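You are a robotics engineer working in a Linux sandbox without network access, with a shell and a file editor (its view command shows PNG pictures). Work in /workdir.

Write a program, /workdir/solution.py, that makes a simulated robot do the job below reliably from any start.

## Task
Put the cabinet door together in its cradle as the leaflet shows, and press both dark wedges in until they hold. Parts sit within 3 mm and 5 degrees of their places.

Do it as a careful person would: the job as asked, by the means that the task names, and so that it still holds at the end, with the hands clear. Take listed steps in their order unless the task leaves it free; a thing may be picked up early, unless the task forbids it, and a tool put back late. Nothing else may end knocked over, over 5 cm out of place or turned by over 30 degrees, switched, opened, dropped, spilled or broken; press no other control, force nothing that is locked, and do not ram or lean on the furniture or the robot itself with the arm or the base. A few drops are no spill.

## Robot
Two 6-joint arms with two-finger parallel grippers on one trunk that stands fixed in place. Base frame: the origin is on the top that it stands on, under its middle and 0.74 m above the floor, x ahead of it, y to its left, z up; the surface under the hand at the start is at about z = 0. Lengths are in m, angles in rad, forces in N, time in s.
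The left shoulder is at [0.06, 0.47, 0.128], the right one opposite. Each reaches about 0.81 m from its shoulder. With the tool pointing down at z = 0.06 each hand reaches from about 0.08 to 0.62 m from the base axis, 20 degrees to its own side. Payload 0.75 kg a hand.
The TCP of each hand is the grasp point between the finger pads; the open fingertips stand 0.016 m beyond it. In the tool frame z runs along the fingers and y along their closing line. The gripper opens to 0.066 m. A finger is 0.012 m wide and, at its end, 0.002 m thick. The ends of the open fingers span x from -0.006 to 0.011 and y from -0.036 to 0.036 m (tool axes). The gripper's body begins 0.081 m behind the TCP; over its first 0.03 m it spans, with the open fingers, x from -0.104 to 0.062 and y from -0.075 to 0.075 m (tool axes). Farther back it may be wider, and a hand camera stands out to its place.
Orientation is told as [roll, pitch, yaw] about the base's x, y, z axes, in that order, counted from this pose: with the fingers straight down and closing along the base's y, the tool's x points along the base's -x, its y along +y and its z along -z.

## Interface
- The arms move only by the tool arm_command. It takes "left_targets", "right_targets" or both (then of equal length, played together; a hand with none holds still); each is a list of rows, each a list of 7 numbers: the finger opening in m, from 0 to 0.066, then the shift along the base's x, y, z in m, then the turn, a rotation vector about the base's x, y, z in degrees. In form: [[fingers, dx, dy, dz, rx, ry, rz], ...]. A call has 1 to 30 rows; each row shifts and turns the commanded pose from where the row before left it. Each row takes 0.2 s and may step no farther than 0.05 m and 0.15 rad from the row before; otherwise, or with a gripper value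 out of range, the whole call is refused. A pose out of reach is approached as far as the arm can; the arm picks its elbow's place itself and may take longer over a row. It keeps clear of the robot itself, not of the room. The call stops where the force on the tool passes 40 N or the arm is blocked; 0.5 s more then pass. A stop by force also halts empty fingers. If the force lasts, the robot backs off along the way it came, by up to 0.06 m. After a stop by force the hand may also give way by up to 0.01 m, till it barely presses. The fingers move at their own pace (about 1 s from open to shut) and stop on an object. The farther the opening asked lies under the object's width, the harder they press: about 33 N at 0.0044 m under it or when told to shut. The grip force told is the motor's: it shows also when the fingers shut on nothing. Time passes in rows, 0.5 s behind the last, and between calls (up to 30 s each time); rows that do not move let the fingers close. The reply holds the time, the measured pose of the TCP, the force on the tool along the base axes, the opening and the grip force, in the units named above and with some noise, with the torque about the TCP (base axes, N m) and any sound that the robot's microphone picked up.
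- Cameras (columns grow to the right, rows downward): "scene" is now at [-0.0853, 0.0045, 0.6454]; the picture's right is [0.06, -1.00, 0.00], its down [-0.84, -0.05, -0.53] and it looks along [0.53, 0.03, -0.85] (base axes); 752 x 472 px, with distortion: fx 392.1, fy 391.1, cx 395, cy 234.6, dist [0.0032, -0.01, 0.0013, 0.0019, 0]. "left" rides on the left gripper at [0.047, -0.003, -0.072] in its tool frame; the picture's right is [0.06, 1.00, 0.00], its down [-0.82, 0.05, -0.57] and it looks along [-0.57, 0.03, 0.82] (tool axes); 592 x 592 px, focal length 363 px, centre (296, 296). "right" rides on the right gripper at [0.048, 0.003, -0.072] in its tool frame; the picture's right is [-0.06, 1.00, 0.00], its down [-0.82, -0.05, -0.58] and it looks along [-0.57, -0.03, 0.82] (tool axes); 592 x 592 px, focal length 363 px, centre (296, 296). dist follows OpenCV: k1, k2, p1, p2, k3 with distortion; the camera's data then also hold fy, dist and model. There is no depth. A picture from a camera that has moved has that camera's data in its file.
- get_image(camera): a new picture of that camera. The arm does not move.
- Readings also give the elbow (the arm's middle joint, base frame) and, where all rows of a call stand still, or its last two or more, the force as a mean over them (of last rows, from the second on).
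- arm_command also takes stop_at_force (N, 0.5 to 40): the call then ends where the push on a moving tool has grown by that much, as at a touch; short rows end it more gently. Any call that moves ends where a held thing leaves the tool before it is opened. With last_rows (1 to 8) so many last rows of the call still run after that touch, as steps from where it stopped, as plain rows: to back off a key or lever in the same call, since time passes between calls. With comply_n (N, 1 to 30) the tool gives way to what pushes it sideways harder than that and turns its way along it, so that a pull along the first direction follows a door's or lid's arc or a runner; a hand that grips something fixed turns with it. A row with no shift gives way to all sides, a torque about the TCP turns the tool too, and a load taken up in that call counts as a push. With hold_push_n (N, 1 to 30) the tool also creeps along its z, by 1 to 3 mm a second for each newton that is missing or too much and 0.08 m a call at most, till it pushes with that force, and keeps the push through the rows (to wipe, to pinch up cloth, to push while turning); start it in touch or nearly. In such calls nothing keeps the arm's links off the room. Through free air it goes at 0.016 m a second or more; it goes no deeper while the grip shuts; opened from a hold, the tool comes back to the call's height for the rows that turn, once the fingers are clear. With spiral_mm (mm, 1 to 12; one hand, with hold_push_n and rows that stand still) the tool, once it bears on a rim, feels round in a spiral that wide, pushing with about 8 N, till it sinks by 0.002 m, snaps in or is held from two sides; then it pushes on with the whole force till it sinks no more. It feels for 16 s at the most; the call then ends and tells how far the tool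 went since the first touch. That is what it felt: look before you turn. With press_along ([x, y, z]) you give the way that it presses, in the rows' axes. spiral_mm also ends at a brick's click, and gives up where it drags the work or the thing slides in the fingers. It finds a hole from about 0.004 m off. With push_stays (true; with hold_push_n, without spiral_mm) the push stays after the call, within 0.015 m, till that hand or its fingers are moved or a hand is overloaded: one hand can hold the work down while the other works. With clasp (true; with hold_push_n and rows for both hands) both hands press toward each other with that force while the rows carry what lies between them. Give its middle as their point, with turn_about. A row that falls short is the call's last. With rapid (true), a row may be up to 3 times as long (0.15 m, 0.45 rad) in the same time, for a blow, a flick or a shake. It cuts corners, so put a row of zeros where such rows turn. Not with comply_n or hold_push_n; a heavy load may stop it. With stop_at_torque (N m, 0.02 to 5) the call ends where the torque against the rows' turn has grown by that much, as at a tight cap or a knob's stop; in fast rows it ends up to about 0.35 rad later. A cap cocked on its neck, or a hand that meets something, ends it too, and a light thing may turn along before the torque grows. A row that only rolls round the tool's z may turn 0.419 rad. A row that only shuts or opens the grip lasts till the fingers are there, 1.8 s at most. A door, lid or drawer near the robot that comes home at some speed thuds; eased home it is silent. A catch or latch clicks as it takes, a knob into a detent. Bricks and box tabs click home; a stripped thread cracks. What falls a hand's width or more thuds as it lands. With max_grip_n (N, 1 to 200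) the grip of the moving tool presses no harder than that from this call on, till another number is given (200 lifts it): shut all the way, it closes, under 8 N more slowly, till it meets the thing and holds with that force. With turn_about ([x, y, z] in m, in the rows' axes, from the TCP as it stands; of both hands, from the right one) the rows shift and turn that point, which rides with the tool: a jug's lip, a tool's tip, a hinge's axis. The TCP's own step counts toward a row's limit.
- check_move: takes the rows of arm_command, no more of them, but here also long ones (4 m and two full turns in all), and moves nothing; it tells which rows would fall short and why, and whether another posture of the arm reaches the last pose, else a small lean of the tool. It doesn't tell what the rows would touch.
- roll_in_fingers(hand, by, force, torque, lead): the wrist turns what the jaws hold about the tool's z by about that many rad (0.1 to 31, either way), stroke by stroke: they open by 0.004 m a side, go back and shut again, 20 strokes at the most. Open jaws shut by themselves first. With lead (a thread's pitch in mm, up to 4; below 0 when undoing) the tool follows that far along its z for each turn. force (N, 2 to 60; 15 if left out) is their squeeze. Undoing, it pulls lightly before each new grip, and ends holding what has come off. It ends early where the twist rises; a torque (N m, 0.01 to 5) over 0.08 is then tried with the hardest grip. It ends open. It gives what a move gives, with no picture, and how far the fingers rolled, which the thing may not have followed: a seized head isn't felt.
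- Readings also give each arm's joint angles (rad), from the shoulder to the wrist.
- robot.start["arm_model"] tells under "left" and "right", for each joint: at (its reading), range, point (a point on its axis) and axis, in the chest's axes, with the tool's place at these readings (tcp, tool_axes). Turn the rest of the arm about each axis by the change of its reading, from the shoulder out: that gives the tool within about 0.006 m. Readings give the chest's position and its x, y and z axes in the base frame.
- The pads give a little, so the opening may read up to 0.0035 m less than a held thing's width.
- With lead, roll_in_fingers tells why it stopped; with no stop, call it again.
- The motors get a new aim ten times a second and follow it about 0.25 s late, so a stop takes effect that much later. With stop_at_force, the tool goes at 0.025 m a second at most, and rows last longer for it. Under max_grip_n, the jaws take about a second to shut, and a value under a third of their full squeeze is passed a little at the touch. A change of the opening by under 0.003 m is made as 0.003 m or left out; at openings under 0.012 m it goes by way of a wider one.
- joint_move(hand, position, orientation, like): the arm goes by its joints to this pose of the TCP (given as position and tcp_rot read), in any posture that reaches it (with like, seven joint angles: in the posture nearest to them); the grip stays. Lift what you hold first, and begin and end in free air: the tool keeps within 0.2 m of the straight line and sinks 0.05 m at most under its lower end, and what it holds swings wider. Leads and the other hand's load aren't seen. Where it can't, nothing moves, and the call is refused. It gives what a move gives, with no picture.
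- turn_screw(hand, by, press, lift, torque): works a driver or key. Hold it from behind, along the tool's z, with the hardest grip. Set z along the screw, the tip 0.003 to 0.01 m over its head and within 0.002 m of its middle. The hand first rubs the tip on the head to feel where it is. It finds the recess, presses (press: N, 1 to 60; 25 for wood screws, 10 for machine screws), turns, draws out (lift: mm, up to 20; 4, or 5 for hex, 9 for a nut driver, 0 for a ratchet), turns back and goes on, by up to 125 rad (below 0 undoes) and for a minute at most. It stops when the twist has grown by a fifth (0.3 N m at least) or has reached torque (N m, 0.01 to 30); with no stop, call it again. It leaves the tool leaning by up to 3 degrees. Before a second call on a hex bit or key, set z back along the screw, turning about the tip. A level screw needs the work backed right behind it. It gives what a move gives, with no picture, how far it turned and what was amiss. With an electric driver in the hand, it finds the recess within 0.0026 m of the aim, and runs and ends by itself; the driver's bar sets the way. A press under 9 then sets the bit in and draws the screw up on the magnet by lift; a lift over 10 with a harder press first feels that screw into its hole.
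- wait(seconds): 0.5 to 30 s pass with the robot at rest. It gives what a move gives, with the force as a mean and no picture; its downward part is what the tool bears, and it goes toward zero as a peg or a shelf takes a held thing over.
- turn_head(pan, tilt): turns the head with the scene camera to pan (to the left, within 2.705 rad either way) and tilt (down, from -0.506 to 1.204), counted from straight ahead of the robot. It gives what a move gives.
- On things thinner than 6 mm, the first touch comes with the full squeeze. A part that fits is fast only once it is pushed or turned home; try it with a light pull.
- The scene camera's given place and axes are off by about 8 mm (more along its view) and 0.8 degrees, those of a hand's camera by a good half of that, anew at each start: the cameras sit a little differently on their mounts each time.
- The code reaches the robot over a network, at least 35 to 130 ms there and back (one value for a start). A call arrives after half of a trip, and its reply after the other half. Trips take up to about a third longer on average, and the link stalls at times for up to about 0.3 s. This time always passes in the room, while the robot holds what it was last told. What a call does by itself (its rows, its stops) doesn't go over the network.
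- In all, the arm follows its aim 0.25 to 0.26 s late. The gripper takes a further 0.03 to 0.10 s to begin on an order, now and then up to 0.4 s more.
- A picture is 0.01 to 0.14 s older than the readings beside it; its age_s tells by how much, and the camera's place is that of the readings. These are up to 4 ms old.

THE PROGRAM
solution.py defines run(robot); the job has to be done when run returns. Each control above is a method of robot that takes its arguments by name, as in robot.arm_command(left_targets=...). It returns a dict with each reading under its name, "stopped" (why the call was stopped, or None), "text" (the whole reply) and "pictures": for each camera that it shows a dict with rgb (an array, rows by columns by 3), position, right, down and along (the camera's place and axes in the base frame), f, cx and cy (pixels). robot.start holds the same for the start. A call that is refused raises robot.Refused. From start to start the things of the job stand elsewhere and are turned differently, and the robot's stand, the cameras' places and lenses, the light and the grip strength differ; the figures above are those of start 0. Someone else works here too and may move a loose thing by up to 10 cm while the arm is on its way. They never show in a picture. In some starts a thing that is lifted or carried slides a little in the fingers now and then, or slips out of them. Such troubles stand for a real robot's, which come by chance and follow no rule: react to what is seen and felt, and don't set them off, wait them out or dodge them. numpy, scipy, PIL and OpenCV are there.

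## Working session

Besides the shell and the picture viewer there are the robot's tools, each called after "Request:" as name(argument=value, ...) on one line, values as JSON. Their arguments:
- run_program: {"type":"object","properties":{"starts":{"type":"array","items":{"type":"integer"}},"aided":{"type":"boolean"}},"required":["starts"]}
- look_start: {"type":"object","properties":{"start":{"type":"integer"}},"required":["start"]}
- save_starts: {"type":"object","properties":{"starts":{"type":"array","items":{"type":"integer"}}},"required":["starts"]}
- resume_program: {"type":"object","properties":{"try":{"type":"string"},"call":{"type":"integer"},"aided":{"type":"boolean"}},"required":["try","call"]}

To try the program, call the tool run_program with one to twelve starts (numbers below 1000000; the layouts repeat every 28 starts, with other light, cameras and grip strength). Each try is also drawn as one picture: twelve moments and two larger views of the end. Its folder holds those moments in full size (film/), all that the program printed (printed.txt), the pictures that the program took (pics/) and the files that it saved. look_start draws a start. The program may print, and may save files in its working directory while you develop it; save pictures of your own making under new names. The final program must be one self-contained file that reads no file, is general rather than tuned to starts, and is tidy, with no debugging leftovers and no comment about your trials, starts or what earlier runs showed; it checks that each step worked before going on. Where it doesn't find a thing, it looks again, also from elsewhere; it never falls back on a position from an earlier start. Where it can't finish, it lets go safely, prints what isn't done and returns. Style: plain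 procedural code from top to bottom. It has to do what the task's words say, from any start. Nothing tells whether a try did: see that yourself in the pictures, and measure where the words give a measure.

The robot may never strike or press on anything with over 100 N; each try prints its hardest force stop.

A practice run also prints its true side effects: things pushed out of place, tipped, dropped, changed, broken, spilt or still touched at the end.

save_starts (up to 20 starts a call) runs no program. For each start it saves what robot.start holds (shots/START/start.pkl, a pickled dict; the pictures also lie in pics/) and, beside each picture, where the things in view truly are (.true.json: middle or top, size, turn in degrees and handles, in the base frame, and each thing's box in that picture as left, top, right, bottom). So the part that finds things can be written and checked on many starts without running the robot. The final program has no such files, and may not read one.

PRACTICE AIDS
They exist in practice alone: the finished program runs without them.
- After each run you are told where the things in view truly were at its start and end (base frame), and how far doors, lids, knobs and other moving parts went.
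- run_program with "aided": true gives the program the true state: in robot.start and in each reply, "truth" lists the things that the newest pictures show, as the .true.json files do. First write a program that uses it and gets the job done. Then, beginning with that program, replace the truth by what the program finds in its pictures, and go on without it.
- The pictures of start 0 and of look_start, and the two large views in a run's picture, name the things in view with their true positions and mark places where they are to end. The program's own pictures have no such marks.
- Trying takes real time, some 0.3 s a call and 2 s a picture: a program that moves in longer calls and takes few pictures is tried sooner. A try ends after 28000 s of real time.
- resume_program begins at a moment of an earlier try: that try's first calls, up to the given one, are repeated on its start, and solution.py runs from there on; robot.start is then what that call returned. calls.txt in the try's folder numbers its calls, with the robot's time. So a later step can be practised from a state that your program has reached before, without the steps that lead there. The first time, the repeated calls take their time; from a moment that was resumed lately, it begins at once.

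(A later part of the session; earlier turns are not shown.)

```bash
cd /workdir && cat src/d_see.py
```

```text
# ---------------------------------------------------------------- pictures

def cast(bodies, eye, rays):
    """Depth, material, surface normal and body number of what each ray meets first."""
    depth = np.where(rays[:, 2] < -1e-6, -eye[2] / np.minimum(rays[:, 2], -1e-6), 9.0)
    material = np.where((depth < 5) & on_table(eye + rays * depth[:, None]), TABLE, UNKNOWN)
    normal = np.tile([0.0, 0.0, 1.0], (len(rays), 1))
    owner = np.full(len(rays), -1)
    for number, (shape, frame) in enumerate(bodies):
        start, ways = (eye - frame[:3, 3]) @ frame[:3, :3], rays @ frame[:3, :3] + 1e-12
        one, two = (shape["low"] - start) / ways, (shape["high"] - start) / ways
        near, far = np.minimum(one, two).max(1), np.maximum(one, two).min(1)
        met = np.nonzero((near <= far) & (far > 0) & (near < depth))[0]
        if not len(met):
            continue
        planes = shape["planes"]
        slope = (ways[met] @ planes[..., :3].reshape(-1, 3).T).reshape(len(met), *planes.shape[:2])
        slope[np.abs(slope) < 1e-12] = 1e-12
        cuts = -(planes[..., :3] @ start + planes[..., 3]) / slope
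        entries = np.where(slope < 0, cuts, -9)
        face, entry = entries.argmax(2), entries.max(2)
        entry[(entry > np.where(slope > 0, cuts, 9).min(2)) | (entry <= 0)] = 99
        solid = entry.argmin(1)
        rows = np.nonzero(entry.min(1) < depth[met])[0]
        met, solid = met[rows], solid[rows]
        depth[met], material[met], owner[met] = entry[rows, solid], shape["material"], number
        normal[met] = planes[solid, face[rows, solid], :3] @ frame[:3, :3].T
        for dot in shape["dots"]:
            material[met[np.linalg.norm(start + ways[met] * depth[met, None] - dot, axis=1) < 0.0038]] = WHITE
    return depth, material, normal, owner


def view_of(picture):
    """A picture without lens distortion, with its camera's told pose."""
    rgb, focus = picture["rgb"], picture["f"]
    centre = np.array([picture["cx"], picture["cy"]]) - 0.5
    if picture.get("dist") is not None:
        lens = np.array([[focus, 0, centre[0]], [0, picture.get("fy", focus), centre[1]], [0, 0, 1]])
        ideal = np.array([[focus, 0, centre[0]], [0, focus, centre[1]], [0, 0, 1]])
        maps = cv2.initUndistortRectifyMap(lens, np.array(picture["dist"], float), None, ideal,
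                                           rgb.shape[1::-1], cv2.CV_32FC1)
        rgb = cv2.remap(rgb, *maps, cv2.INTER_CUBIC, borderMode=cv2.BORDER_REPLICATE)
    u, _, v = np.linalg.svd(np.array([picture["right"], picture["down"], picture["along"]]).T)
    return {"image": cv2.GaussianBlur(rgb.astype(np.float32), (0, 0), 0.6), "focus": focus, "centre": centre,
            "size": np.array(rgb.shape[1::-1]), "pose": pose(u @ v, picture["position"]), "robot": []}


def project(view, points):
    seen = (points - view["pose"][:3, 3]) @ view["pose"][:3, :3]
    return seen[..., :2] / np.maximum(seen[..., 2:], 1e-4) * view["focus"] + view["centre"], seen[..., 2]


def rays_of(view, pixels):
    return np.c_[(pixels - view["centre"]) / view["focus"], np.ones(len(pixels))] @ view["pose"][:3, :3].T


def look_through(view, bodies, pixels):
    return cast(bodies + view["robot"], view["pose"][:3, 3], rays_of(view, pixels))


def in_frame(view, pixels, depth):
    return (depth > 0.02) & ((pixels > 3) & (pixels < view["size"] - 4)).all(-1)


def colours_at(view, pixels):
    column, row = np.clip(np.round(pixels).astype(int), 0, view["size"] - 1).T
    return view["image"][row, column]


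def table_colour(view, bodies):
    """Logarithm of the bare table's colour in this view, or None if too little of it shows."""
    pixels = np.mgrid[8:view["size"][0]:16, 8:view["size"][1]:16].reshape(2, -1).T.astype(float)
    colours = np.log(colours_at(view, pixels[look_through(view, bodies, pixels)[1] == TABLE]) + 4)
    if len(colours) < 80:
        return None
    warmth, light = colours[:, 0] - colours[:, 2], colours.mean(1)
    alike = (np.abs(warmth - warmth[:, None]) < 0.07) & (np.abs(light - light[:, None]) < 0.15)
    return np.median(colours[alike[alike.sum(1).argmax()]], 0)


# Per material: least and most warmth and redness against the table's colour, and its brightness.
LOOKS = np.array([[-9, 9, -9, 9, 0.5], [-0.3, 0.11, -9, 9, 0.62], [0.06, 0.36, -9, 9, 0.42],
                  [0.37, 9, -9, 0.145, 0.85], [0.6, 9, 0.17, 9, 0.55], [0.45, 9, 0.125, 0.23, 0.3],
                  [0.05, 0.45, -9, 9, 1.1], [0.07, 0.36, -9, 9, 1.1], [-9, 9, -9, 9, 0.15]])


def off_colour(view, colours, material):
    """How far these colours lie outside the material's range; not above zero if within it."""
    tint = np.log(colours + 4) - view["table"]
    warmth = tint[..., 0] - tint[..., 2]
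    redness = tint[..., 0] - tint[..., 1] - 0.33 * warmth
    looks = np.moveaxis(LOOKS[material], -1, 0)
    glare = np.where(colours[..., 0] > 247, 0.3, 0.0)
    return np.maximum(np.maximum(looks[0] - warmth - glare, warmth - looks[1]),
                      np.maximum(looks[2] - redness - glare, redness - looks[3]))


# ---------------------------------------------------------------- fitting edges

def edge_samples(view, bodies, numbers, gap):
    """Points about gap pixels apart on those edges of the numbered bodies that should show."""
    points = np.vstack([apply(bodies[n][1], bodies[n][0]["points"]) for n in numbers])
    ways = np.vstack([bodies[n][0]["ways"] @ bodies[n][1][:3, :3].T for n in numbers])
    pixels, depth = project(view, points)
    along = (project(view, points + 1e-4 * ways)[0] - pixels) / 1e-4
    scale = np.linalg.norm(along, axis=1)
    kept = np.nonzero(in_frame(view, pixels, depth) & (scale * depth > 0.15 * view["focus"])
                      & (np.arange(len(points)) * 0.618034 % 1 < scale * 0.002 / gap))[0]
    kept = kept[look_through(view, bodies, pixels[kept])[0] > depth[kept] - 4e-4]
    across = along[kept, ::-1] * [1, -1] / scale[kept, None]
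    far, sides, normal, _ = look_through(view, bodies, np.vstack([pixels[kept] - 1.3 * across,
                                                                  pixels[kept] + 1.3 * across]))
    far, sides, normal = far.reshape(2, -1), sides.reshape(2, -1), normal.reshape(2, -1, 3)
    light = np.log(LOOKS[sides, 4] * (0.62 + 0.38 * np.maximum(normal[..., 2], -0.5)))
    flat = ((sides[0] == sides[1]) & ((normal[0] * normal[1]).sum(1) > 0.98)
            & (np.abs(far[0] - far[1]) < 0.003 + 0.01 * depth[kept]))
    shows = ~flat & ~((sides == ROBOT) & (far < depth[kept] + 0.003)).any(0)
    step = np.where((sides != UNKNOWN).all(0), light[1] - light[0], 0)
    return {"points": points[kept][shows], "pixels": pixels[kept][shows], "depth": depth[kept][shows],
            "across": across[shows], "sides": sides[:, shows], "step": step[shows]}


def edge_slopes(view, samples, centre):
    """Pixels that each sample moves across its edge as the body is nudged about centre."""
    ray = (samples["pixels"] - view["centre"]) / view["focus"]
    pull = np.c_[samples["across"], -(samples["across"] * ray).sum(1)] * view["focus"] / samples["depth"][:, None]
    pull = pull @ view["pose"][:3, :3].T
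    return np.c_[pull, np.cross(samples["points"] - centre, pull)]


def edges_near(view, samples, reach):
    """Offsets and worths of the likeliest picture edges within reach pixels of each sample."""
    steps = np.arange(-2 * reach - 5, 2 * reach + 6) * 0.5
    line = samples["pixels"][:, None] + steps[:, None] * samples["across"][:, None]
    colours = 0
    for aside in (-1.5, 0, 1.5):
        spots = (line + aside * (samples["across"][:, ::-1] * [-1, 1])[:, None]).astype(np.float32)
        colours = colours + cv2.remap(view["image"], spots[..., 0], spots[..., 1], cv2.INTER_LINEAR,
                                      borderMode=cv2.BORDER_REPLICATE) / 3
    light = colours.mean(2)
    change = colours[:, 6:-2] - colours[:, 2:-6]
    contrast = np.sqrt((change ** 2).mean(2))
    strength = contrast / (np.maximum(light[:, :-8], light[:, 8:]) * 0.7 + 45)
    worth = strength / (strength + 0.08) * np.clip(strength / 0.04 - 0.5, 0, 1)
    for side, part in zip(samples["sides"], (np.s_[:, :-8], np.s_[:, 8:])):
        wrong = off_colour(view, colours[part], side[:, None]) - 2 / (light[part] + 3)
        worth *= np.clip(1 - wrong / 0.15, 0.05, 1)
    shaded = (samples["sides"][0] == samples["sides"][1]) | (samples["sides"] == WHITE).any(0)
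    reverse = (np.abs(samples["step"]) > 0.25)[:, None] & (change.mean(2) * samples["step"][:, None] < 0)
    worth *= np.where(reverse, np.where(shaded, 0.3, 0.7)[:, None], 1)
    before, here, after = contrast[:, :-2], contrast[:, 1:-1], contrast[:, 2:]
    worth = worth[:, 1:-1] * ((here >= before) & (here > after))
    offsets = steps[5:-5] + 0.25 * np.clip((before - after) / np.minimum(before - 2 * here + after, -1e-6), -1, 1)
    best = np.argsort(-worth, axis=1)[:, :3 + reach // 10]
    return np.take_along_axis(offsets, best, 1), np.take_along_axis(worth, best, 1)


def best_change(slopes, offsets, worth, root, reach, rng):
    """Anneals toward the change, among those that root allows, that puts most samples on edges."""
    moves = (slopes @ root).astype(np.float32)
    steps = np.arange(-2 * reach, 2 * reach + 1, dtype=np.float32) * 0.5
    gaps = (steps[None, None] - offsets.T[..., None].astype(np.float32)) ** 2
    rows = np.arange(len(moves)) * len(steps)
    tries = np.vstack([np.zeros(6), rng.normal(size=(1500, 6)) * rng.uniform(0.5, 1.3, (1500, 1))])
    stiffness = moves.T @ moves / len(moves)
    width = max(np.sqrt(np.trace(stiffness)) / 3, 1.0)
    while True:
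        table = (np.exp(gaps * np.float32(-0.5 / width ** 2)) * worth.T[..., None]).max(0).ravel()
        scatter = np.linalg.cholesky(np.linalg.inv(stiffness / (0.6 * width) ** 2 + 4 * np.eye(6)))
        for _ in range(2):
            cells = np.clip((tries.astype(np.float32) @ moves.T * 2 + 2 * reach + 0.5).astype(int), 0, 4 * reach)
            best = tries[np.argsort(0.002 * (tries ** 2).sum(1) - table[cells + rows].mean(1))[:40]]
            tries = np.vstack([best, np.repeat(best, 12, 0)
                               + rng.normal(size=(480, 6)) @ scatter.T * rng.uniform(0.2, 1, (480, 1))])
        if width <= 1:
            return root @ best[0]
        width = max(width * 0.65, 1.0)


def align(gather, start, doubt, rng):
    """Fits a pose to picture edges. gather(pose, gap) lists (view, samples, slopes) for that pose.

    Gives the pose, the weight of what was seen, and the share of the outline that was found.
    """
    frame, root, prior = start, np.linalg.cholesky(doubt), np.linalg.inv(doubt)
    unseen = {"pose": start, "weight": np.zeros((6, 6)), "support": 0.0, "worth": 0.0, "count": 0}
    for share, width in ((1, 0), (0.35, 0), (0, 2.5), (0, 1.4), (0, 1)):
        seen = [item for item in gather(frame, 8 if share else 3) if len(item[2])]
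        if sum(len(item[2]) for item in seen) < 8:
            return unseen
        slopes = np.vstack([item[2] for item in seen])
        blur = np.sqrt(((slopes @ root * share) ** 2).sum(1).mean())
        if share and blur < 1.2:
            continue
        reach = int(min(90, 3 * blur + 5))
        offsets, worth = map(np.vstack, zip(*(edges_near(view, samples, reach) for view, samples, _ in seen)))
        if share:
            frame = nudged(frame, best_change(slopes, offsets, worth, root * share, reach, rng))
            continue
        nearest = (worth * np.exp(-0.5 * (offsets / width) ** 2)).argmax(1)[:, None]
        offsets, worth = np.take_along_axis(offsets, nearest, 1)[:, 0], np.take_along_axis(worth, nearest, 1)[:, 0]
        change = np.zeros(6)
        for _ in range(4):
            trust = worth / (1 + ((offsets - slopes @ change) / (0.5 * width)) ** 2) ** 2
            weight = slopes.T @ (slopes * trust[:, None])
            change = np.linalg.solve(weight + prior, slopes.T @ (trust * offsets) - prior @ difference(frame, start))
        frame = nudged(frame, change)
    worth = worth * (np.abs(offsets - slopes @ change) < 1.2)
    sides = np.hstack([item[1]["sides"] for item in seen])
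    outline = (sides[0] != sides[1]) & (sides != UNKNOWN).all(0)
    return {"pose": frame, "weight": weight, "worth": float(worth.mean()), "count": int(outline.sum()),
            "support": float((worth[outline] > 0.2).sum() / (outline.sum() + 3))}


def fit_camera(view, fixed, others, start, doubt, rng):
    """Fits the view's pose to the fixed bodies."""
    def gather(frame, gap):
        moved = {**view, "pose": frame}
        samples = edge_samples(moved, fixed + others, range(len(fixed)), gap)
        return [(moved, samples, -edge_slopes(moved, samples, frame[:3, 3]))]
    return align(gather, start, doubt, rng)


def fit_body(views, shape, others, start, doubt, rng):
    """Fits one body's pose to several views."""
    def gather(frame, gap):
        each = [edge_samples(view, [(shape, frame)] + others, [0], gap) for view in views]
        return [(view, samples, edge_slopes(view, samples, frame[:3, 3])) for view, samples in zip(views, each)]
    return align(gather, start, doubt, rng)


def sharpness(view, body, others):
    """The weight with which this view would fix the body's pose, going by the edges that should show."""
    samples = edge_samples(view, [body] + others, [0], 3)
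    slopes, sides = edge_slopes(view, samples, body[1][:3, 3]), samples["sides"]
    worth = np.where(sides[0] == sides[1], np.clip(np.abs(samples["step"]), 0.03, 0.4), 0.7)
    return slopes.T @ (slopes * np.where((sides == UNKNOWN).any(0), 0.15, worth)[:, None])


def showing(view, points, others):
    """Which of the points lie in the picture and are not hidden."""
    pixels, depth = project(view, points)
    shown = in_frame(view, pixels, depth)
    shown[shown] = look_through(view, others, pixels[shown])[0] > depth[shown] - 0.002
    return shown


def clearest(views, body, others, count):
    """The views that show the body best, from directions that differ."""
    ways = np.array([view["pose"][:3, 3] - body[1][:3, 3] for view in views])
    far = np.linalg.norm(ways, axis=1)
    points = apply(body[1], body[0]["skin"][:40])
    worth = np.array([showing(view, points, others).mean() for view in views]) ** 2 / far ** 0.5
    ways = ways / far[:, None]
    chosen = []
    while len(chosen) < count and worth.max() > 0:
        chosen.append(views[worth.argmax()])
        worth = worth * np.minimum(np.linalg.norm(ways - ways[worth.argmax()], axis=1) / 0.6, 1)
    return chosen


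# ---------------------------------------------------------------- finding loose things

def silhouette(view, bodies):
    mask = np.zeros(view["size"][::-1], np.uint8)
    for shape, frame in bodies:
        for solid in shape["solids"]:
            pixels, depth = project(view, apply(frame, solid))
            if depth.max() > 0.01 and depth.min() > -0.01:
                corners = cv2.convexHull(np.clip(pixels, -20000, 20000).round().astype(np.int32))
                cv2.fillConvexPoly(mask, corners, 1)
    return cv2.dilate(mask, np.ones((3, 3), np.uint8)) > 0


def evidence(view, material, known):
    """Per pixel: 1 for the material where nothing known explains it, -2 where it can't be, else about 0."""
    image = view["image"]
    bare = off_colour(view, image, TABLE) <= 0
    match = off_colour(view, image, material) <= 0
    if material in (GREY, PAPER):
        match &= (np.log(image + 4).mean(2) > view["table"].mean() + 0.1) == (material == PAPER)
    coarse = np.mgrid[2:view["size"][0]:4, 2:view["size"][1]:4].T
    ground = cast([], view["pose"][:3, 3], rays_of(view, coarse.reshape(-1, 2)))[1].reshape(coarse.shape[:2])
    ground = cv2.resize(ground, tuple(view["size"].tolist()), interpolation=cv2.INTER_NEAREST) == TABLE
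    alike = (RED, BROWN, PAPER) if material in (RED, BROWN) else (material, PAPER)
    same = [body for body in known if body[0]["material"] in alike]
    result = np.where(bare, -2.0, 0.3 if material in (GREY, PAPER) else -0.5).astype(np.float32)
    result[silhouette(view, known)] = 0
    result[match] = ((ground | (material == PAPER)) & ~silhouette(view, same))[match]
    result[silhouette(view, view["robot"])] = 0
    result[[0, -1]] = result[:, [0, -1]] = 0
    return result


def votes(views, maps, points):
    """Each view's evidence for these points."""
    result = []
    for view, found in zip(views, maps):
        seen = (points - view["pose"][:3, 3].astype(np.float32)) @ view["pose"][:3, :3].astype(np.float32)
        pixels = seen[..., :2] * (view["focus"] / np.maximum(seen[..., 2:], 1e-3)) + (view["centre"] + 0.5)
        pixels = np.clip(pixels, 0, view["size"] - 1).astype(np.int32)
        result.append(found[pixels[..., 1], pixels[..., 0]])
    return np.array(result)


def agreement(ballots):
    return ballots.sum(0) / ((ballots != 0).sum(0) + 0.15 * len(ballots))


def likely_poses(views, shape, known, upright, count, rng):
    """Different poses in which the shape fills the unexplained patches of its colour."""
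    maps = [evidence(view, shape["material"], known) for view in views]
    seeds = []
    for view, found in zip(views, maps):
        pixels = np.argwhere(found == 1)[:, ::-1]
        rays = rays_of(view, pixels[rng.permutation(len(pixels))[:2000]])
        rays = rays[rays[:, 2] < -0.1]
        heights = rng.uniform(0.003, 0.03, len(rays)) * rng.choice([1, 1, 1, 3, 8], len(rays))
        seeds.append(view["pose"][:3, 3] + rays * ((heights - view["pose"][2, 3]) / rays[:, 2])[:, None])
    seeds = np.vstack(seeds).astype(np.float32)
    seeds = seeds[on_table(seeds)]
    seeds = seeds[agreement(votes(views, maps, seeds)) > 0.5]
    if not len(seeds):
        return []
    size = shape["high"] - shape["low"]
    corners = np.vstack(shape["solids"])
    rests = [np.eye(3)] if upright else [rotation((0, np.pi / 2, 0)), rotation((np.pi / 2, 0, 0)), np.eye(3)]
    rests = np.array([rest for rest in rests if upright or np.abs(rest[2] @ size) < 0.15])
    total = 4000
    leans = (rng.random((total, 1)) < 0.4) & (not upright)
    axes = (Rotation.from_rotvec(rng.normal(size=(total, 3)) * [0.2, 0.2, 0] * leans).as_matrix()
            @ about(2, rng.uniform(-1, 1, total) * (1.2 if shape["material"] == PAPER else np.pi / (1 + upright))) @ rests[rng.integers(len(rests), size=total)])
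    places = seeds[rng.integers(len(seeds), size=total)] - np.einsum(
        "nij,nj->ni", axes, shape["skin"][rng.integers(len(shape["skin"]), size=total)] * 0.6)
    places[:, 2] *= (rng.random(total) < 0.4) & (not upright)
    family = np.arange(total)
    rounds = 16
    for step, keep, samples in zip(np.geomspace(1, 0.08, rounds), np.geomspace(100, 16, rounds).astype(int),
                                   np.geomspace(30, 120, rounds).astype(int)):
        places[:, 2] = np.maximum(places[:, 2], -(axes[:, 2] @ corners.T).min(1))
        points = np.vstack([shape["skin"][:samples], shape["halo"][:samples]])
        ballots = votes(views, maps, (points @ np.swapaxes(axes, 1, 2) + places[:, None]).astype(np.float32))
        score = agreement(ballots[..., :samples]).mean(1) + 0.4 * (ballots[..., samples:].min(0) < 0).mean(1)
        score -= ~on_table(places)
        order = np.argsort(-score)
        chosen = []
        for index in order[np.sort(np.unique(family[order], return_index=True)[1])]:
            alike = np.abs(np.einsum("nij,ij->nj", axes[chosen], axes[index])).min(1, initial=1) > 0.96
            if not (alike & (np.linalg.norm(places[chosen] - places[index], axis=1) < 0.1 * size.max())).any():
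                chosen.append(index)
            if len(chosen) == keep:
                break
        best = [(pose(axes[index], places[index]), score[index]) for index in chosen[:count]]
        family = np.repeat(np.arange(len(chosen)), 20)
        axes, places = axes[chosen][family], places[chosen][family]
        change = rng.normal(size=(len(family), 6)) * step * (rng.random((len(family), 6)) < 0.45)
        change[::20] = 0
        slide = np.einsum("nij,nj->ni", axes, change[:, :3] * (0.15 * size + 0.008))
        spin = np.einsum("nij,nj->ni", axes, change[:, 3:] * 0.03 / (np.sqrt(size @ size - size ** 2) + 0.04))
        level = (rng.random(len(family)) < 0.4) | upright
        slide[level, 2] = spin[level, :2] = 0
        axes, places = Rotation.from_rotvec(spin).as_matrix() @ axes, places + slide
    return best


def own_spread(frame, place, angle):
    """Like spread_of, with the doubts given along the frame's own axes."""
    axes = np.kron(np.eye(2), frame[:3, :3])
    return axes @ spread_of(place, angle) @ axes.T


def find(views, shape, known, rng, upright=False):
    """The best fit of the shape to the things in these views that are not yet known, or None."""
    size = shape["high"] - shape["low"]
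    lever = np.sqrt(size @ size - size ** 2)
    best = None
    for frame, score in likely_poses(views, shape, known, upright, 6, rng):
        chosen = clearest(views, (shape, frame), known, 4)
        if score < 0.2 or (best and score < best["score"] - 0.15) or not chosen:
            break
        for share in (1, 0.5):
            doubt = own_spread(frame, share * (0.004 + 0.03 * size), share * 0.012 / (lever + 0.02))
            found = fit_body(chosen, shape, known, frame, doubt, rng)
            frame = found["pose"]
        found.update(score=score, merit=found["support"] + found["worth"] + score)
        if not best or found["merit"] > best["merit"]:
            best = found
    return best
```

```bash
cd /workdir && cat src/e_plan.py src/g_find.py
```

```text
# ---------------------------------------------------------------- room to move

# Balls that cover the arm, as x, y, z and radius in millimetres in each link's frame.
FINGER_BALLS = np.array([
    (3, 1, 15, 1.5), (7, 1, 15, 1.5), (0, 2.5, 8, 2.5), (9, 2.5, 8, 2.5), (-2, 4, 0, 3.7), (10, 4, 0, 3.7),
    (-5, 6, -10, 5.5), (12, 6, -10, 5.5), (-9, 8.5, -22, 7.5), (14, 8.5, -22, 7.5), (-13, 11, -35, 10),
    (16, 11, -35, 10), (-14, 14, -50, 13), (15, 14, -50, 13), (-10, 15, -66, 13), (10, 15, -66, 13)]) / 1000
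PALM_BALLS = np.array(
    [(x, y, -88, 16) for x in (-10, 10) for y in (-64, -42, -20, 0, 20, 42, 64)]
    + [(51, 0, -82, 15), (32, 0, -85, 9), (-8, 0, -118, 32), (-60, 0, -125, 24), (-85, 2, -120, 30),
       (-108, 2, -112, 28)]) / 1000
LINK_BALLS = {1: np.array([(0, 0, z, 28) for z in (120, 165, 210, 255)] + [(20, 0, 300, 45)]) / 1000,
              2: np.array([(0, 0, z, r) for z, r in ((0, 52), (50, 50), (95, 40), (135, 28), (170, 28),
                                                     (205, 38), (245, 38))]) / 1000,
              4: np.array([(0, 0, 0, 42), (0, 0, 40, 32)]) / 1000}
LEVERS = np.array([0.6, 0.6, 0.5, 0.25, 0.3, 0.15])
PARKED = np.array([0.0, -0.6, 1.6, 0.0, 1.9, 0.0])
ROOM = 0.022


def hand_balls(opening):
    finger = FINGER_BALLS + [0, opening / 2, 0, 0]
    return np.vstack([finger, finger * [1, -1, 1, 1], PALM_BALLS])


def gaps_to(bodies, centres, radii):
    """For each row of balls, their least distance from the bodies; at most about ROOM."""
    points, sizes = centres.reshape(-1, 3), np.broadcast_to(radii, centres.shape[:-1]).ravel()
    gaps = np.full(len(points), ROOM + 0.01)
    for shape, frame in bodies:
        local = (points - frame[:3, 3]) @ frame[:3, :3]
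        near = np.nonzero(np.maximum(shape["low"] - local, local - shape["high"]).max(1) - sizes < gaps)[0]
        if len(near):
            local = local[near]
            outside = np.maximum(shape["boxes"][:, 0] - local[:, None], local[:, None] - shape["boxes"][:, 1])
            to_box = np.linalg.norm(np.maximum(outside, 0), axis=2) + np.minimum(outside.max(2), 0)
            planes = shape["planes"]
            to_planes = (np.tensordot(local, planes[..., :3], (1, 2)) + planes[..., 3]).max(2)
            gaps[near] = np.minimum(gaps[near], np.maximum(to_box, to_planes).min(1) - sizes[near])
    return gaps.reshape(centres.shape[:-1]).min(-1)


def placed_balls(axes, origin, balls):
    return balls[:, :3] @ np.swapaxes(axes, -1, -2) + origin[..., None, :]


def room_for(arm, joints, bodies, opening, load=None, floor=0.0):
    """The least clearance of the arm and its load, from the bodies and from itself, in each posture."""
    axes, origins = links(arm["hand"], np.reshape(joints, (-1, 6)), arm["errors"])
    own = hand_balls(opening) if load is None else np.vstack([hand_balls(opening), load])
    hand = placed_balls(axes[5], origins[5], own)
    limbs = np.concatenate([placed_balls(axes[k], origins[k], balls) for k, balls in LINK_BALLS.items()], 1)
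    sizes = np.vstack(list(LINK_BALLS.values()))[:, 3]
    outer, outer_sizes = np.concatenate([hand, limbs[:, 5:]], 1), np.r_[own[:, 3], sizes[5:]]
    trunk = POLE + [(SHAPES["head"], pose())]
    inner = np.linalg.norm(hand[:, :, None] - limbs[:, None, :-2], axis=3) - own[:, 3, None] - sizes[:-2]
    return np.min([gaps_to(bodies + trunk, outer, outer_sizes), gaps_to(bodies, limbs[:, :5], sizes[:5]),
                   gaps_to([base_of(arm)], outer, outer_sizes + 0.012),
                   (outer[..., 2] - outer_sizes).min(1) - floor, inner.min((1, 2)) + 0.015], 0)


def load_balls(shape, grip):
    points = apply(grip, np.vstack([shape["skin"][:70], shape["points"][::len(shape["points"]) // 40 + 1]]))
    return np.c_[points, np.full(len(points), 0.002)]


def route(start, goal, room, spare, rng):
    """Postures that lead from start to goal with room to spare, or None. room(postures) tells the clearance."""
    ends = np.array([start, goal])
    at_ends = np.minimum(room(ends), spare) - 0.002

    def passable(one, two):
        path = np.linspace(one, two, 2 + int(np.abs(two - one) @ LEVERS / 0.025))
        need = np.minimum((at_ends + 3.6 * spare * np.abs(path[:, None] - ends) @ LEVERS).min(1), spare)
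        return all((room(path[part]) >= need[part]).all() for part in (np.s_[2::5], np.s_[:]) if len(path[part]))

    trees, path = [[(start, None)], [(goal, None)]], [start, goal] if passable(start, goal) else None
    for attempt in range(900):
        if path:
            break
        grown, other = trees[attempt % 2], trees[1 - attempt % 2]
        aim = rng.uniform(np.maximum(ends.min(0) - 0.9, LOWEST), np.minimum(ends.max(0) + 0.9, HIGHEST))
        if attempt % 6 < 2:
            aim = grown[rng.integers(len(grown))][0] - rng.uniform(0, 0.4, 6) * [0, 1, 1, 0, 0, 0]
        parent = min(grown, key=lambda node: length((node[0] - aim) * LEVERS))
        stride = min(1.0, rng.uniform(0.04, 0.3) / (length((aim - parent[0]) * LEVERS) + 1e-9))
        node = (np.clip(parent[0] + stride * (aim - parent[0]), LOWEST, HIGHEST), parent)
        if not passable(parent[0], node[0]):
            continue
        grown.append(node)
        twin = min(other, key=lambda near: length((near[0] - node[0]) * LEVERS))
        if passable(node[0], twin[0]):
            path = []
            for branch in (twin, node) if attempt % 2 else (node, twin):
                path.reverse()
                while branch:
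                    path.append(branch[0])
                    branch = branch[1]
    if not path:
        return None
    short, at = [], 0
    while at < len(path) - 1:
        at = next(k for k in range(len(path) - 1, at, -1) if k == at + 1 or passable(path[at], path[k]))
        short.append(path[at])
    return short


def strain(joints):
    """A cost for postures near a stretched or folded elbow, a straight wrist or a joint's end."""
    return (4 * np.maximum(np.abs(joints[..., 2] - 1.6) - 0.85, 0) + 4 * np.maximum(0.45 - np.abs(joints[..., 4]), 0)
            + 2 * np.maximum(0.25 - np.minimum(joints - LOWEST, HIGHEST - joints), 0).sum(-1)
            + 0.05 * np.abs(joints[..., 3]))


def reachable(arm, tools):
    """For chains of tool poses (chains, poses, 4, 4): which of them the arm can follow, its joints, their strain."""
    joints = postures(arm["hand"], tools, arm["errors"])
    smooth = (np.abs(np.diff(joints, axis=2)) < 0.9).all((2, 3)) & np.isfinite(joints).all((2, 3))
    smooth &= ((np.abs(joints[..., 4]) > 0.15) & (joints[..., 2] > 0.5)).all(2)
    way, chain = np.nonzero(smooth)
    return chain, joints[way, chain], strain(joints[way, chain]).max(1, initial=0)


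# ---------------------------------------------------------------- grasps

PINCH = np.array([0.003, 0.0, 0.008])       # the middle of the pads, in the tool's frame
FINGERTIP = np.array([0.005, 0.0, 0.017])
BACK_OFF = 0.045

# Per kind: the axis that the fingers close along, the width there, and the places to pinch, in millimetres.
PINCHES = {
    "rail": [(0, 20, [(0, y, z) for y in (-12, 0, 12) for z in range(-48, 49, 16)]),
             (1, 45, [(x, 0, z) for x in (-4, 0, 4) for z in range(-48, 49, 16)]),
             (1, 27, [(x, 0, z) for x in (-1.5, 1.5) for z in (-76, 76)])],
    "panel": [(0, 16, [(0, y, z) for y in (-20, -10, 0, 10, 20) for z in range(-28, 29, 14)])],
    "upper stile": [(0, 20, [(0, y, z) for y in (-24, -12, 0, 12, 24) for z in (-12, 0, 8, 14, 18)]),
                    (2, 45, [(x, y, 0) for x in (-3, 0, 3) for y in (-24, 0, 24)])],
    "wedge": [(0, 7.4, [(0, y, z) for y in (-6, -3, 0, 3, 6) for z in (-14, 0, 8, 14, 17, 19)]),
              (1, 9.5, [(x, 0, z) for x in (-6.5, 0, 6.5) for z in (-12, 2, 14)])],
}
OFF_CENTRE = {"rail": 6, "panel": 15, "upper stile": 30, "wedge": 6}        # cost for each metre
HALF_TURNS = [pose(), turn(z=np.pi), turn(y=np.pi), turn(x=np.pi)]
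SYMMETRIES = {"rail": HALF_TURNS, "middle rail": HALF_TURNS, "end rail": HALF_TURNS[::2], "panel": HALF_TURNS,
              "upper stile": HALF_TURNS[:2], "wedge": HALF_TURNS[:2]}


def make_grasps(kind):
    """Tool poses in the part's frame that hold it, with their widths and a cost for an unsure hold."""
    tools, widths, costs = [], [], []
    shape = SHAPES[kind]
    for axis, width, pinches in PINCHES[kind]:
        closing, first = np.eye(3)[axis], np.eye(3)[(axis + 1) % 3]
        for pinch in np.array(pinches) / 1000:
            for angle in np.radians(np.arange(0, 360, 7.5 if kind == "wedge" else 15)):
                along = rotation(closing * angle) @ first
                shallow = max(0.0, 0.008 - np.delete(shape["high"] - np.abs(pinch), axis).min())
                for line in (closing, -closing):
                    axes = np.array([np.cross(line, along), line, along]).T
                    tools.append(pose(axes, pinch - axes @ PINCH))
                    widths.append(width / 1000)
                    costs.append(length(pinch[:2] if kind == "upper stile" else pinch)
                                 * OFF_CENTRE[kind] + 100 * shallow + (width == 27))
    tools, widths, costs = np.array(tools), np.array(widths), np.array(costs)
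    clear = np.zeros(len(tools), bool)
    for width in np.unique(widths):
        balls, these = hand_balls(width + 0.01), tools[widths == width]
        clear[widths == width] = gaps_to([(shape, pose())], placed_balls(these[:, :3, :3], these[:, :3, 3], balls),
                                         balls[:, 3]) > 0.0032
    return tools[clear], widths[clear], costs[clear]


GRASPS = {kind: make_grasps(kind) for kind in PINCHES}
GRASPS["end rail"] = GRASPS["middle rail"] = GRASPS["rail"]


def hands_apart(tools, width, tool, other_width):
    """Clearance between hands at these poses and one more hand, as the first come in and shut and it lets go."""
    gaps = []
    for back, slack, other_back, other_slack in ((BACK_OFF, 0.016, 0, 0), (0.02, 0.016, 0, 0), (0, 0.016, 0, 0),
                                                 (0, 0, 0, 0), (0, 0, 0, 0.012), (0, 0, 0.02, 0.012)):
        moved, balls = tools @ shift(z=-back), hand_balls(min(OPEN, width + slack))
        gaps.append(gaps_to(hand_bodies(tool @ shift(z=-other_back), other_width + other_slack),
                            placed_balls(moved[:, :3, :3], moved[:, :3, 3], balls), balls[:, 3]))
    return np.min(gaps, 0)

# ---------------------------------------------------------------- finding the work

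ABOVE_ALL, ABOVE_PARTS = 0.27, 0.12         # how high the hands keep while things are not yet found
LOOSE = {"leaflet": "leaflet", "upper stile": "upper stile", "rail 1": "rail", "rail 2": "rail", "rail 3": "rail"}


def lens_of(view):
    return {key: view[key] for key in ("focus", "centre", "size")}


def begin(robot):
    job = {"robot": robot, "rng": np.random.default_rng(0), "things": {}, "arms": {}, "floor": ABOVE_ALL,
           "snaps": 0, "scene": None, "table": {camera: [] for camera in ("scene", *HANDS)},
           "scene lens": lens_of(view_of(robot.start["pictures"]["scene"]))}
    for hand in HANDS:
        view = view_of(robot.start["pictures"][hand])
        arm = {"hand": hand, "errors": NO_ERRORS, "doubt": np.diag(ERROR_SPREAD ** 2), "sightings": [],
               "opening": OPEN, "held": None, "lens": lens_of(view), "failed": []}
        read_arm(arm, robot.start)
        arm["mount"] = inverse(tool_of(arm)) @ view["pose"]
        arm["lead"] = sag(arm, arm["joints"])
        arm["aim"] = arm["joints"] + arm["lead"]
        job["arms"][hand] = arm
    return job


def stock_of(rack, frame):
    """The panels or wedges that belong in this rack, with their poses there."""
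    return {name: frame @ shift(*offset) for name, (holder, offset) in STOCK.items() if holder == rack}


def jig_things(frame):
    """The cradle at this pose, with its racks and what stands in them."""
    things = {name: {"kind": name, "pose": frame @ shift(*offset), "state": "fixed"} for name, offset in JIG.items()}
    for rack in RACKS:
        for name, place in stock_of(rack, things[rack]["pose"]).items():
            things[name] = {"kind": name.split()[0], "pose": place, "state": "loose"}
    return things


def fit_jig(job, view, frame, count):
    """Fits a view to the first count things of the jig. Gives how well they match, and the camera's pose in the jig."""
    bodies = bodies_of({"things": jig_things(frame)})
    fixed, stock = bodies[:count], bodies[len(JIG):] * (count == len(JIG))
    found = {"pose": view["pose"]}
    for doubt in (spread_of(0.012, 0.025), spread_of(0.004, 0.008)):
        found = fit_camera(view, fixed, stock, found["pose"], doubt, job["rng"])
    for _ in range(4 if found["support"] > 0.6 else 0):
        doubt = np.linalg.inv(found["weight"] / 20 + np.linalg.inv(spread_of(0.01, 0.02)))
        found = fit_camera(view, fixed, stock, found["pose"], doubt, job["rng"])
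    return found["support"] * (found["count"] > 30 * count), inverse(frame) @ found["pose"]


def gone(job, name, view):
    """Whether the bare table shows where this thing should be."""
    thing = job["things"][name]
    points = apply(thing["pose"], SHAPES[thing["kind"]]["skin"])
    points = points[showing(view, points, bodies_of(job, name))]
    return len(points) > 30 and (off_colour(view, colours_at(view, project(view, points)[0]), TABLE) <= 0).mean() > 0.3


def find_jig(job):
    """Takes the arms out of the way and finds the cradle with the scene camera, and the racks if they stand beside it."""
    for arm in job["arms"].values():
        bend = max(0.9 - arm["joints"][2], 0)
        if arm["joints"][1] > PARKED[1]:
            swing(job, arm, arm["joints"] + [0, -0.3 - 0.55 * bend, bend, 0, -0.45 * bend, 0])
    for arm in job["arms"].values():
        park(job, arm)
    for names, (pan, tilt) in itertools.product((JIG, CRADLE), ((0, 1.0), (0.1, 0.92), (-0.1, 1.08), (0, 0.96))):
        call(job, "turn_head", pan=pan, tilt=tilt)
        view, = pictures(job, "scene")
        fits = [fit_jig(job, view, frame, len(names)) for kind in ("cradle", "racks")
                for frame, _ in likely_poses([view], SHAPES[kind], [], True, 3, job["rng"])]
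        support, camera = max(fits, key=lambda fit: fit[0], default=(0, None))
        if support > 0.6:
            break
    else:
        raise RuntimeError("the cradle can't be found")
    told = view["pose"] @ inverse(camera)
    job["jig"] = pose(about(2, np.arctan2(told[1, 0], told[0, 0])), (told[0, 3], told[1, 3], 0))
    view["pose"] = job["jig"] @ camera
    job["scene"] = view["pose"], spread_of(0.001, 0.002)
    things = job["things"] = jig_things(job["jig"])
    for rack in RACKS:
        if rack not in names or gone(job, rack, view):
            for name in (rack, *stock_of(rack, pose())):
                things[name]["state"] = "lost"
    things.update({name: {"kind": kind, "state": "lost"} for name, kind in LOOSE.items()})
    for thing in things.values():
        thing.update(misses=0, moves=0, tries=0, pushes=0, puts=0, fast=False, tumbled=False)
    return True


def jig_points(job):
    """Points on the tops of the cradle and the racks."""
    tops = []
    for name in fixtures(job):
        points = skin_of(job["things"][name])[:10]
        tops.append(np.c_[points[:, :2], np.full(10, SHAPES[name]["high"][2] + 0.001)])
    return np.vstack(tops)


def survey(job):
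    """Calibrates each arm from a number of viewpoints, then finds the loose things in those pictures."""
    views = pictures(job, "scene")
    for arm in job["arms"].values():
        def news(view, joints):
            slope = camera_model(arm, joints)[1]
            unsure = np.linalg.solve(spread_of(0.001, 0.003), slope @ arm["doubt"] @ slope.T)
            return 0.08 * np.linalg.slogdet(np.eye(6) + unsure)[1]

        for attempt in range(14):
            if len(arm["sightings"]) < 6 or attempt < 2:
                views += look_at(job, arm, jig_points(job), (0.36, 0.55), news)
        park(job, arm)
        if len(arm["sightings"]) < 6:
            raise RuntimeError(f"the {arm['hand']} hand's camera doesn't make out the cradle")
    search(job, [view for view in views if view.get("fitted")])
    return True


def in_slot(thing):
    """Whether the part stands in the slot that it was meant for."""
    if "seat" not in thing:
        return False
    change = difference(inverse(thing["seat"]) @ thing["pose"], pose())
    return (length(change[:2]) < 0.006 and -0.004 < change[2] < FITS[thing["kind"]]["rims"][0] - 0.002
            and length(change[3:]) < 0.25)


def recall(job, name, views):
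    """Looks for a lost thing in the slot that it was meant for and where it last stood. Gives True if it is there."""
    thing = job["things"][name]
    shape, others = SHAPES[thing["kind"]], bodies_of(job, name)
    guesses = [thing["pose"]] if "pose" in thing else []
    if "seat" in thing and any(np.allclose(seat, thing["seat"]) for seat in seats_for(job, thing["kind"])):
        guesses = [thing["seat"] @ shift(z=height) for height in (0, *FITS[thing["kind"]]["rims"])] + guesses
    for guess in guesses:
        chosen = clearest([view for view in views if view.get("fitted")], (shape, guess), others, 3)
        found = {"pose": guess, "support": 0}
        for doubt in (spread_of(0.004, 0.03), spread_of(0.001, 0.01)) if chosen else ():
            found = fit_body(chosen, shape, others, found["pose"], doubt, job["rng"])
        if found["support"] > 0.6:
            thing["pose"] = found["pose"]
            thing["state"] = "placed" if in_slot(thing) else "loose"
            return True
    return False


def search(job, views):
    """Looks round, from more and more places, until all lost things are found."""
    rng = job["rng"]
    spots = np.c_[rng.uniform(TABLE_AREA[0] + 0.1, TABLE_AREA[1] - 0.08, (60, 2)), np.full(60, 0.01)]
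    for attempt in range(14):
        hint = None
        for name, thing in sorted(job["things"].items(), key=lambda item: item[0] != "leaflet"):
            if thing["state"] != "lost" or recall(job, name, views):
                continue
            kind = LOOSE.get(name, thing["kind"])
            shape, card = SHAPES[kind], kind == "leaflet"
            found = find(views, shape, bodies_of(job), rng, card or name in RACKS)
            support, score = (found["support"], found["score"]) if found else (0, 0)
            if support < (0.3 if card else 0.55) or support + score < (0.7 if card else 1.38):
                hint = found and apply(found["pose"], shape["skin"][:40])
                break
            thing.update(kind=kind, pose=found["pose"], state="loose", misses=0)
            thing["tumbled"] |= found["pose"][2, 2] < 0.9
            for part, place in stock_of(name, found["pose"]).items():
                if job["things"][part]["state"] == "lost":
                    job["things"][part]["pose"] = place
        else:
            job["floor"] = 0.0
            return
        job["floor"] = ABOVE_ALL if card else ABOVE_PARTS
        if hint is None or attempt % 3 == 2:
            seen = sum(showing(view, spots, bodies_of(job)) for view in views) + rng.random(len(spots))
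            hint = spots[seen.argmin()] + rng.normal(size=(30, 3)) * [0.05, 0.05, 0]
        arm = job["arms"]["left" if hint[:, 1].mean() + rng.normal() * 0.1 > 0 else "right"]
        views = views + look_at(job, arm, hint, (0.22, 0.45), new_angle(views, hint.mean(0)))
        park(job, arm)
    raise RuntimeError(f"the {thing['kind']} can't be found")


def new_angle(views, point):
    """A liking for viewpoints from which the point has not been seen yet."""
    ways = np.array([unit(view["pose"][:3, 3] - point) for view in views])
    return lambda view, joints: min(np.linalg.norm(ways - unit(view["pose"][:3, 3] - point), axis=1).min(), 0.8)


def lose(job, name):
    job["things"][name]["state"] = "lost"
    raise RuntimeError(f"the {job['things'][name]['kind']} is not where it was")


def check_loose(job):
    """Sees with the scene camera whether the things still are where they were. If not, finds them and gives True."""
    for arm in job["arms"].values():
        park(job, arm)
    view, = pictures(job, "scene")
    for name, thing in job["things"].items():
        if thing["state"] in ("loose", "placed") and thing["kind"] != "wedge" and gone(job, name, view):
            thing["state"] = "lost"
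    lost = [thing for thing in job["things"].values() if thing["state"] == "lost"]
    if lost:
        search(job, [view] + look_round(job, lost[0]))
    return bool(lost)


def look_round(job, thing):
    """A picture from each hand of the place round a lost thing."""
    job["floor"] = ABOVE_ALL if thing["kind"] == "leaflet" else ABOVE_PARTS
    around = thing["pose"][:3, 3] * [1, 1, 0] + job["rng"].normal(size=(40, 3)) * [0.08, 0.08, 0]
    if thing["kind"] == "wedge":
        around[::2] = skin_of(thing)[::2]
    views = []
    for arm in job["arms"].values():
        views += look_at(job, arm, around, (0.25, 0.45), lambda view, joints: 0)
        park(job, arm)
    return views
```

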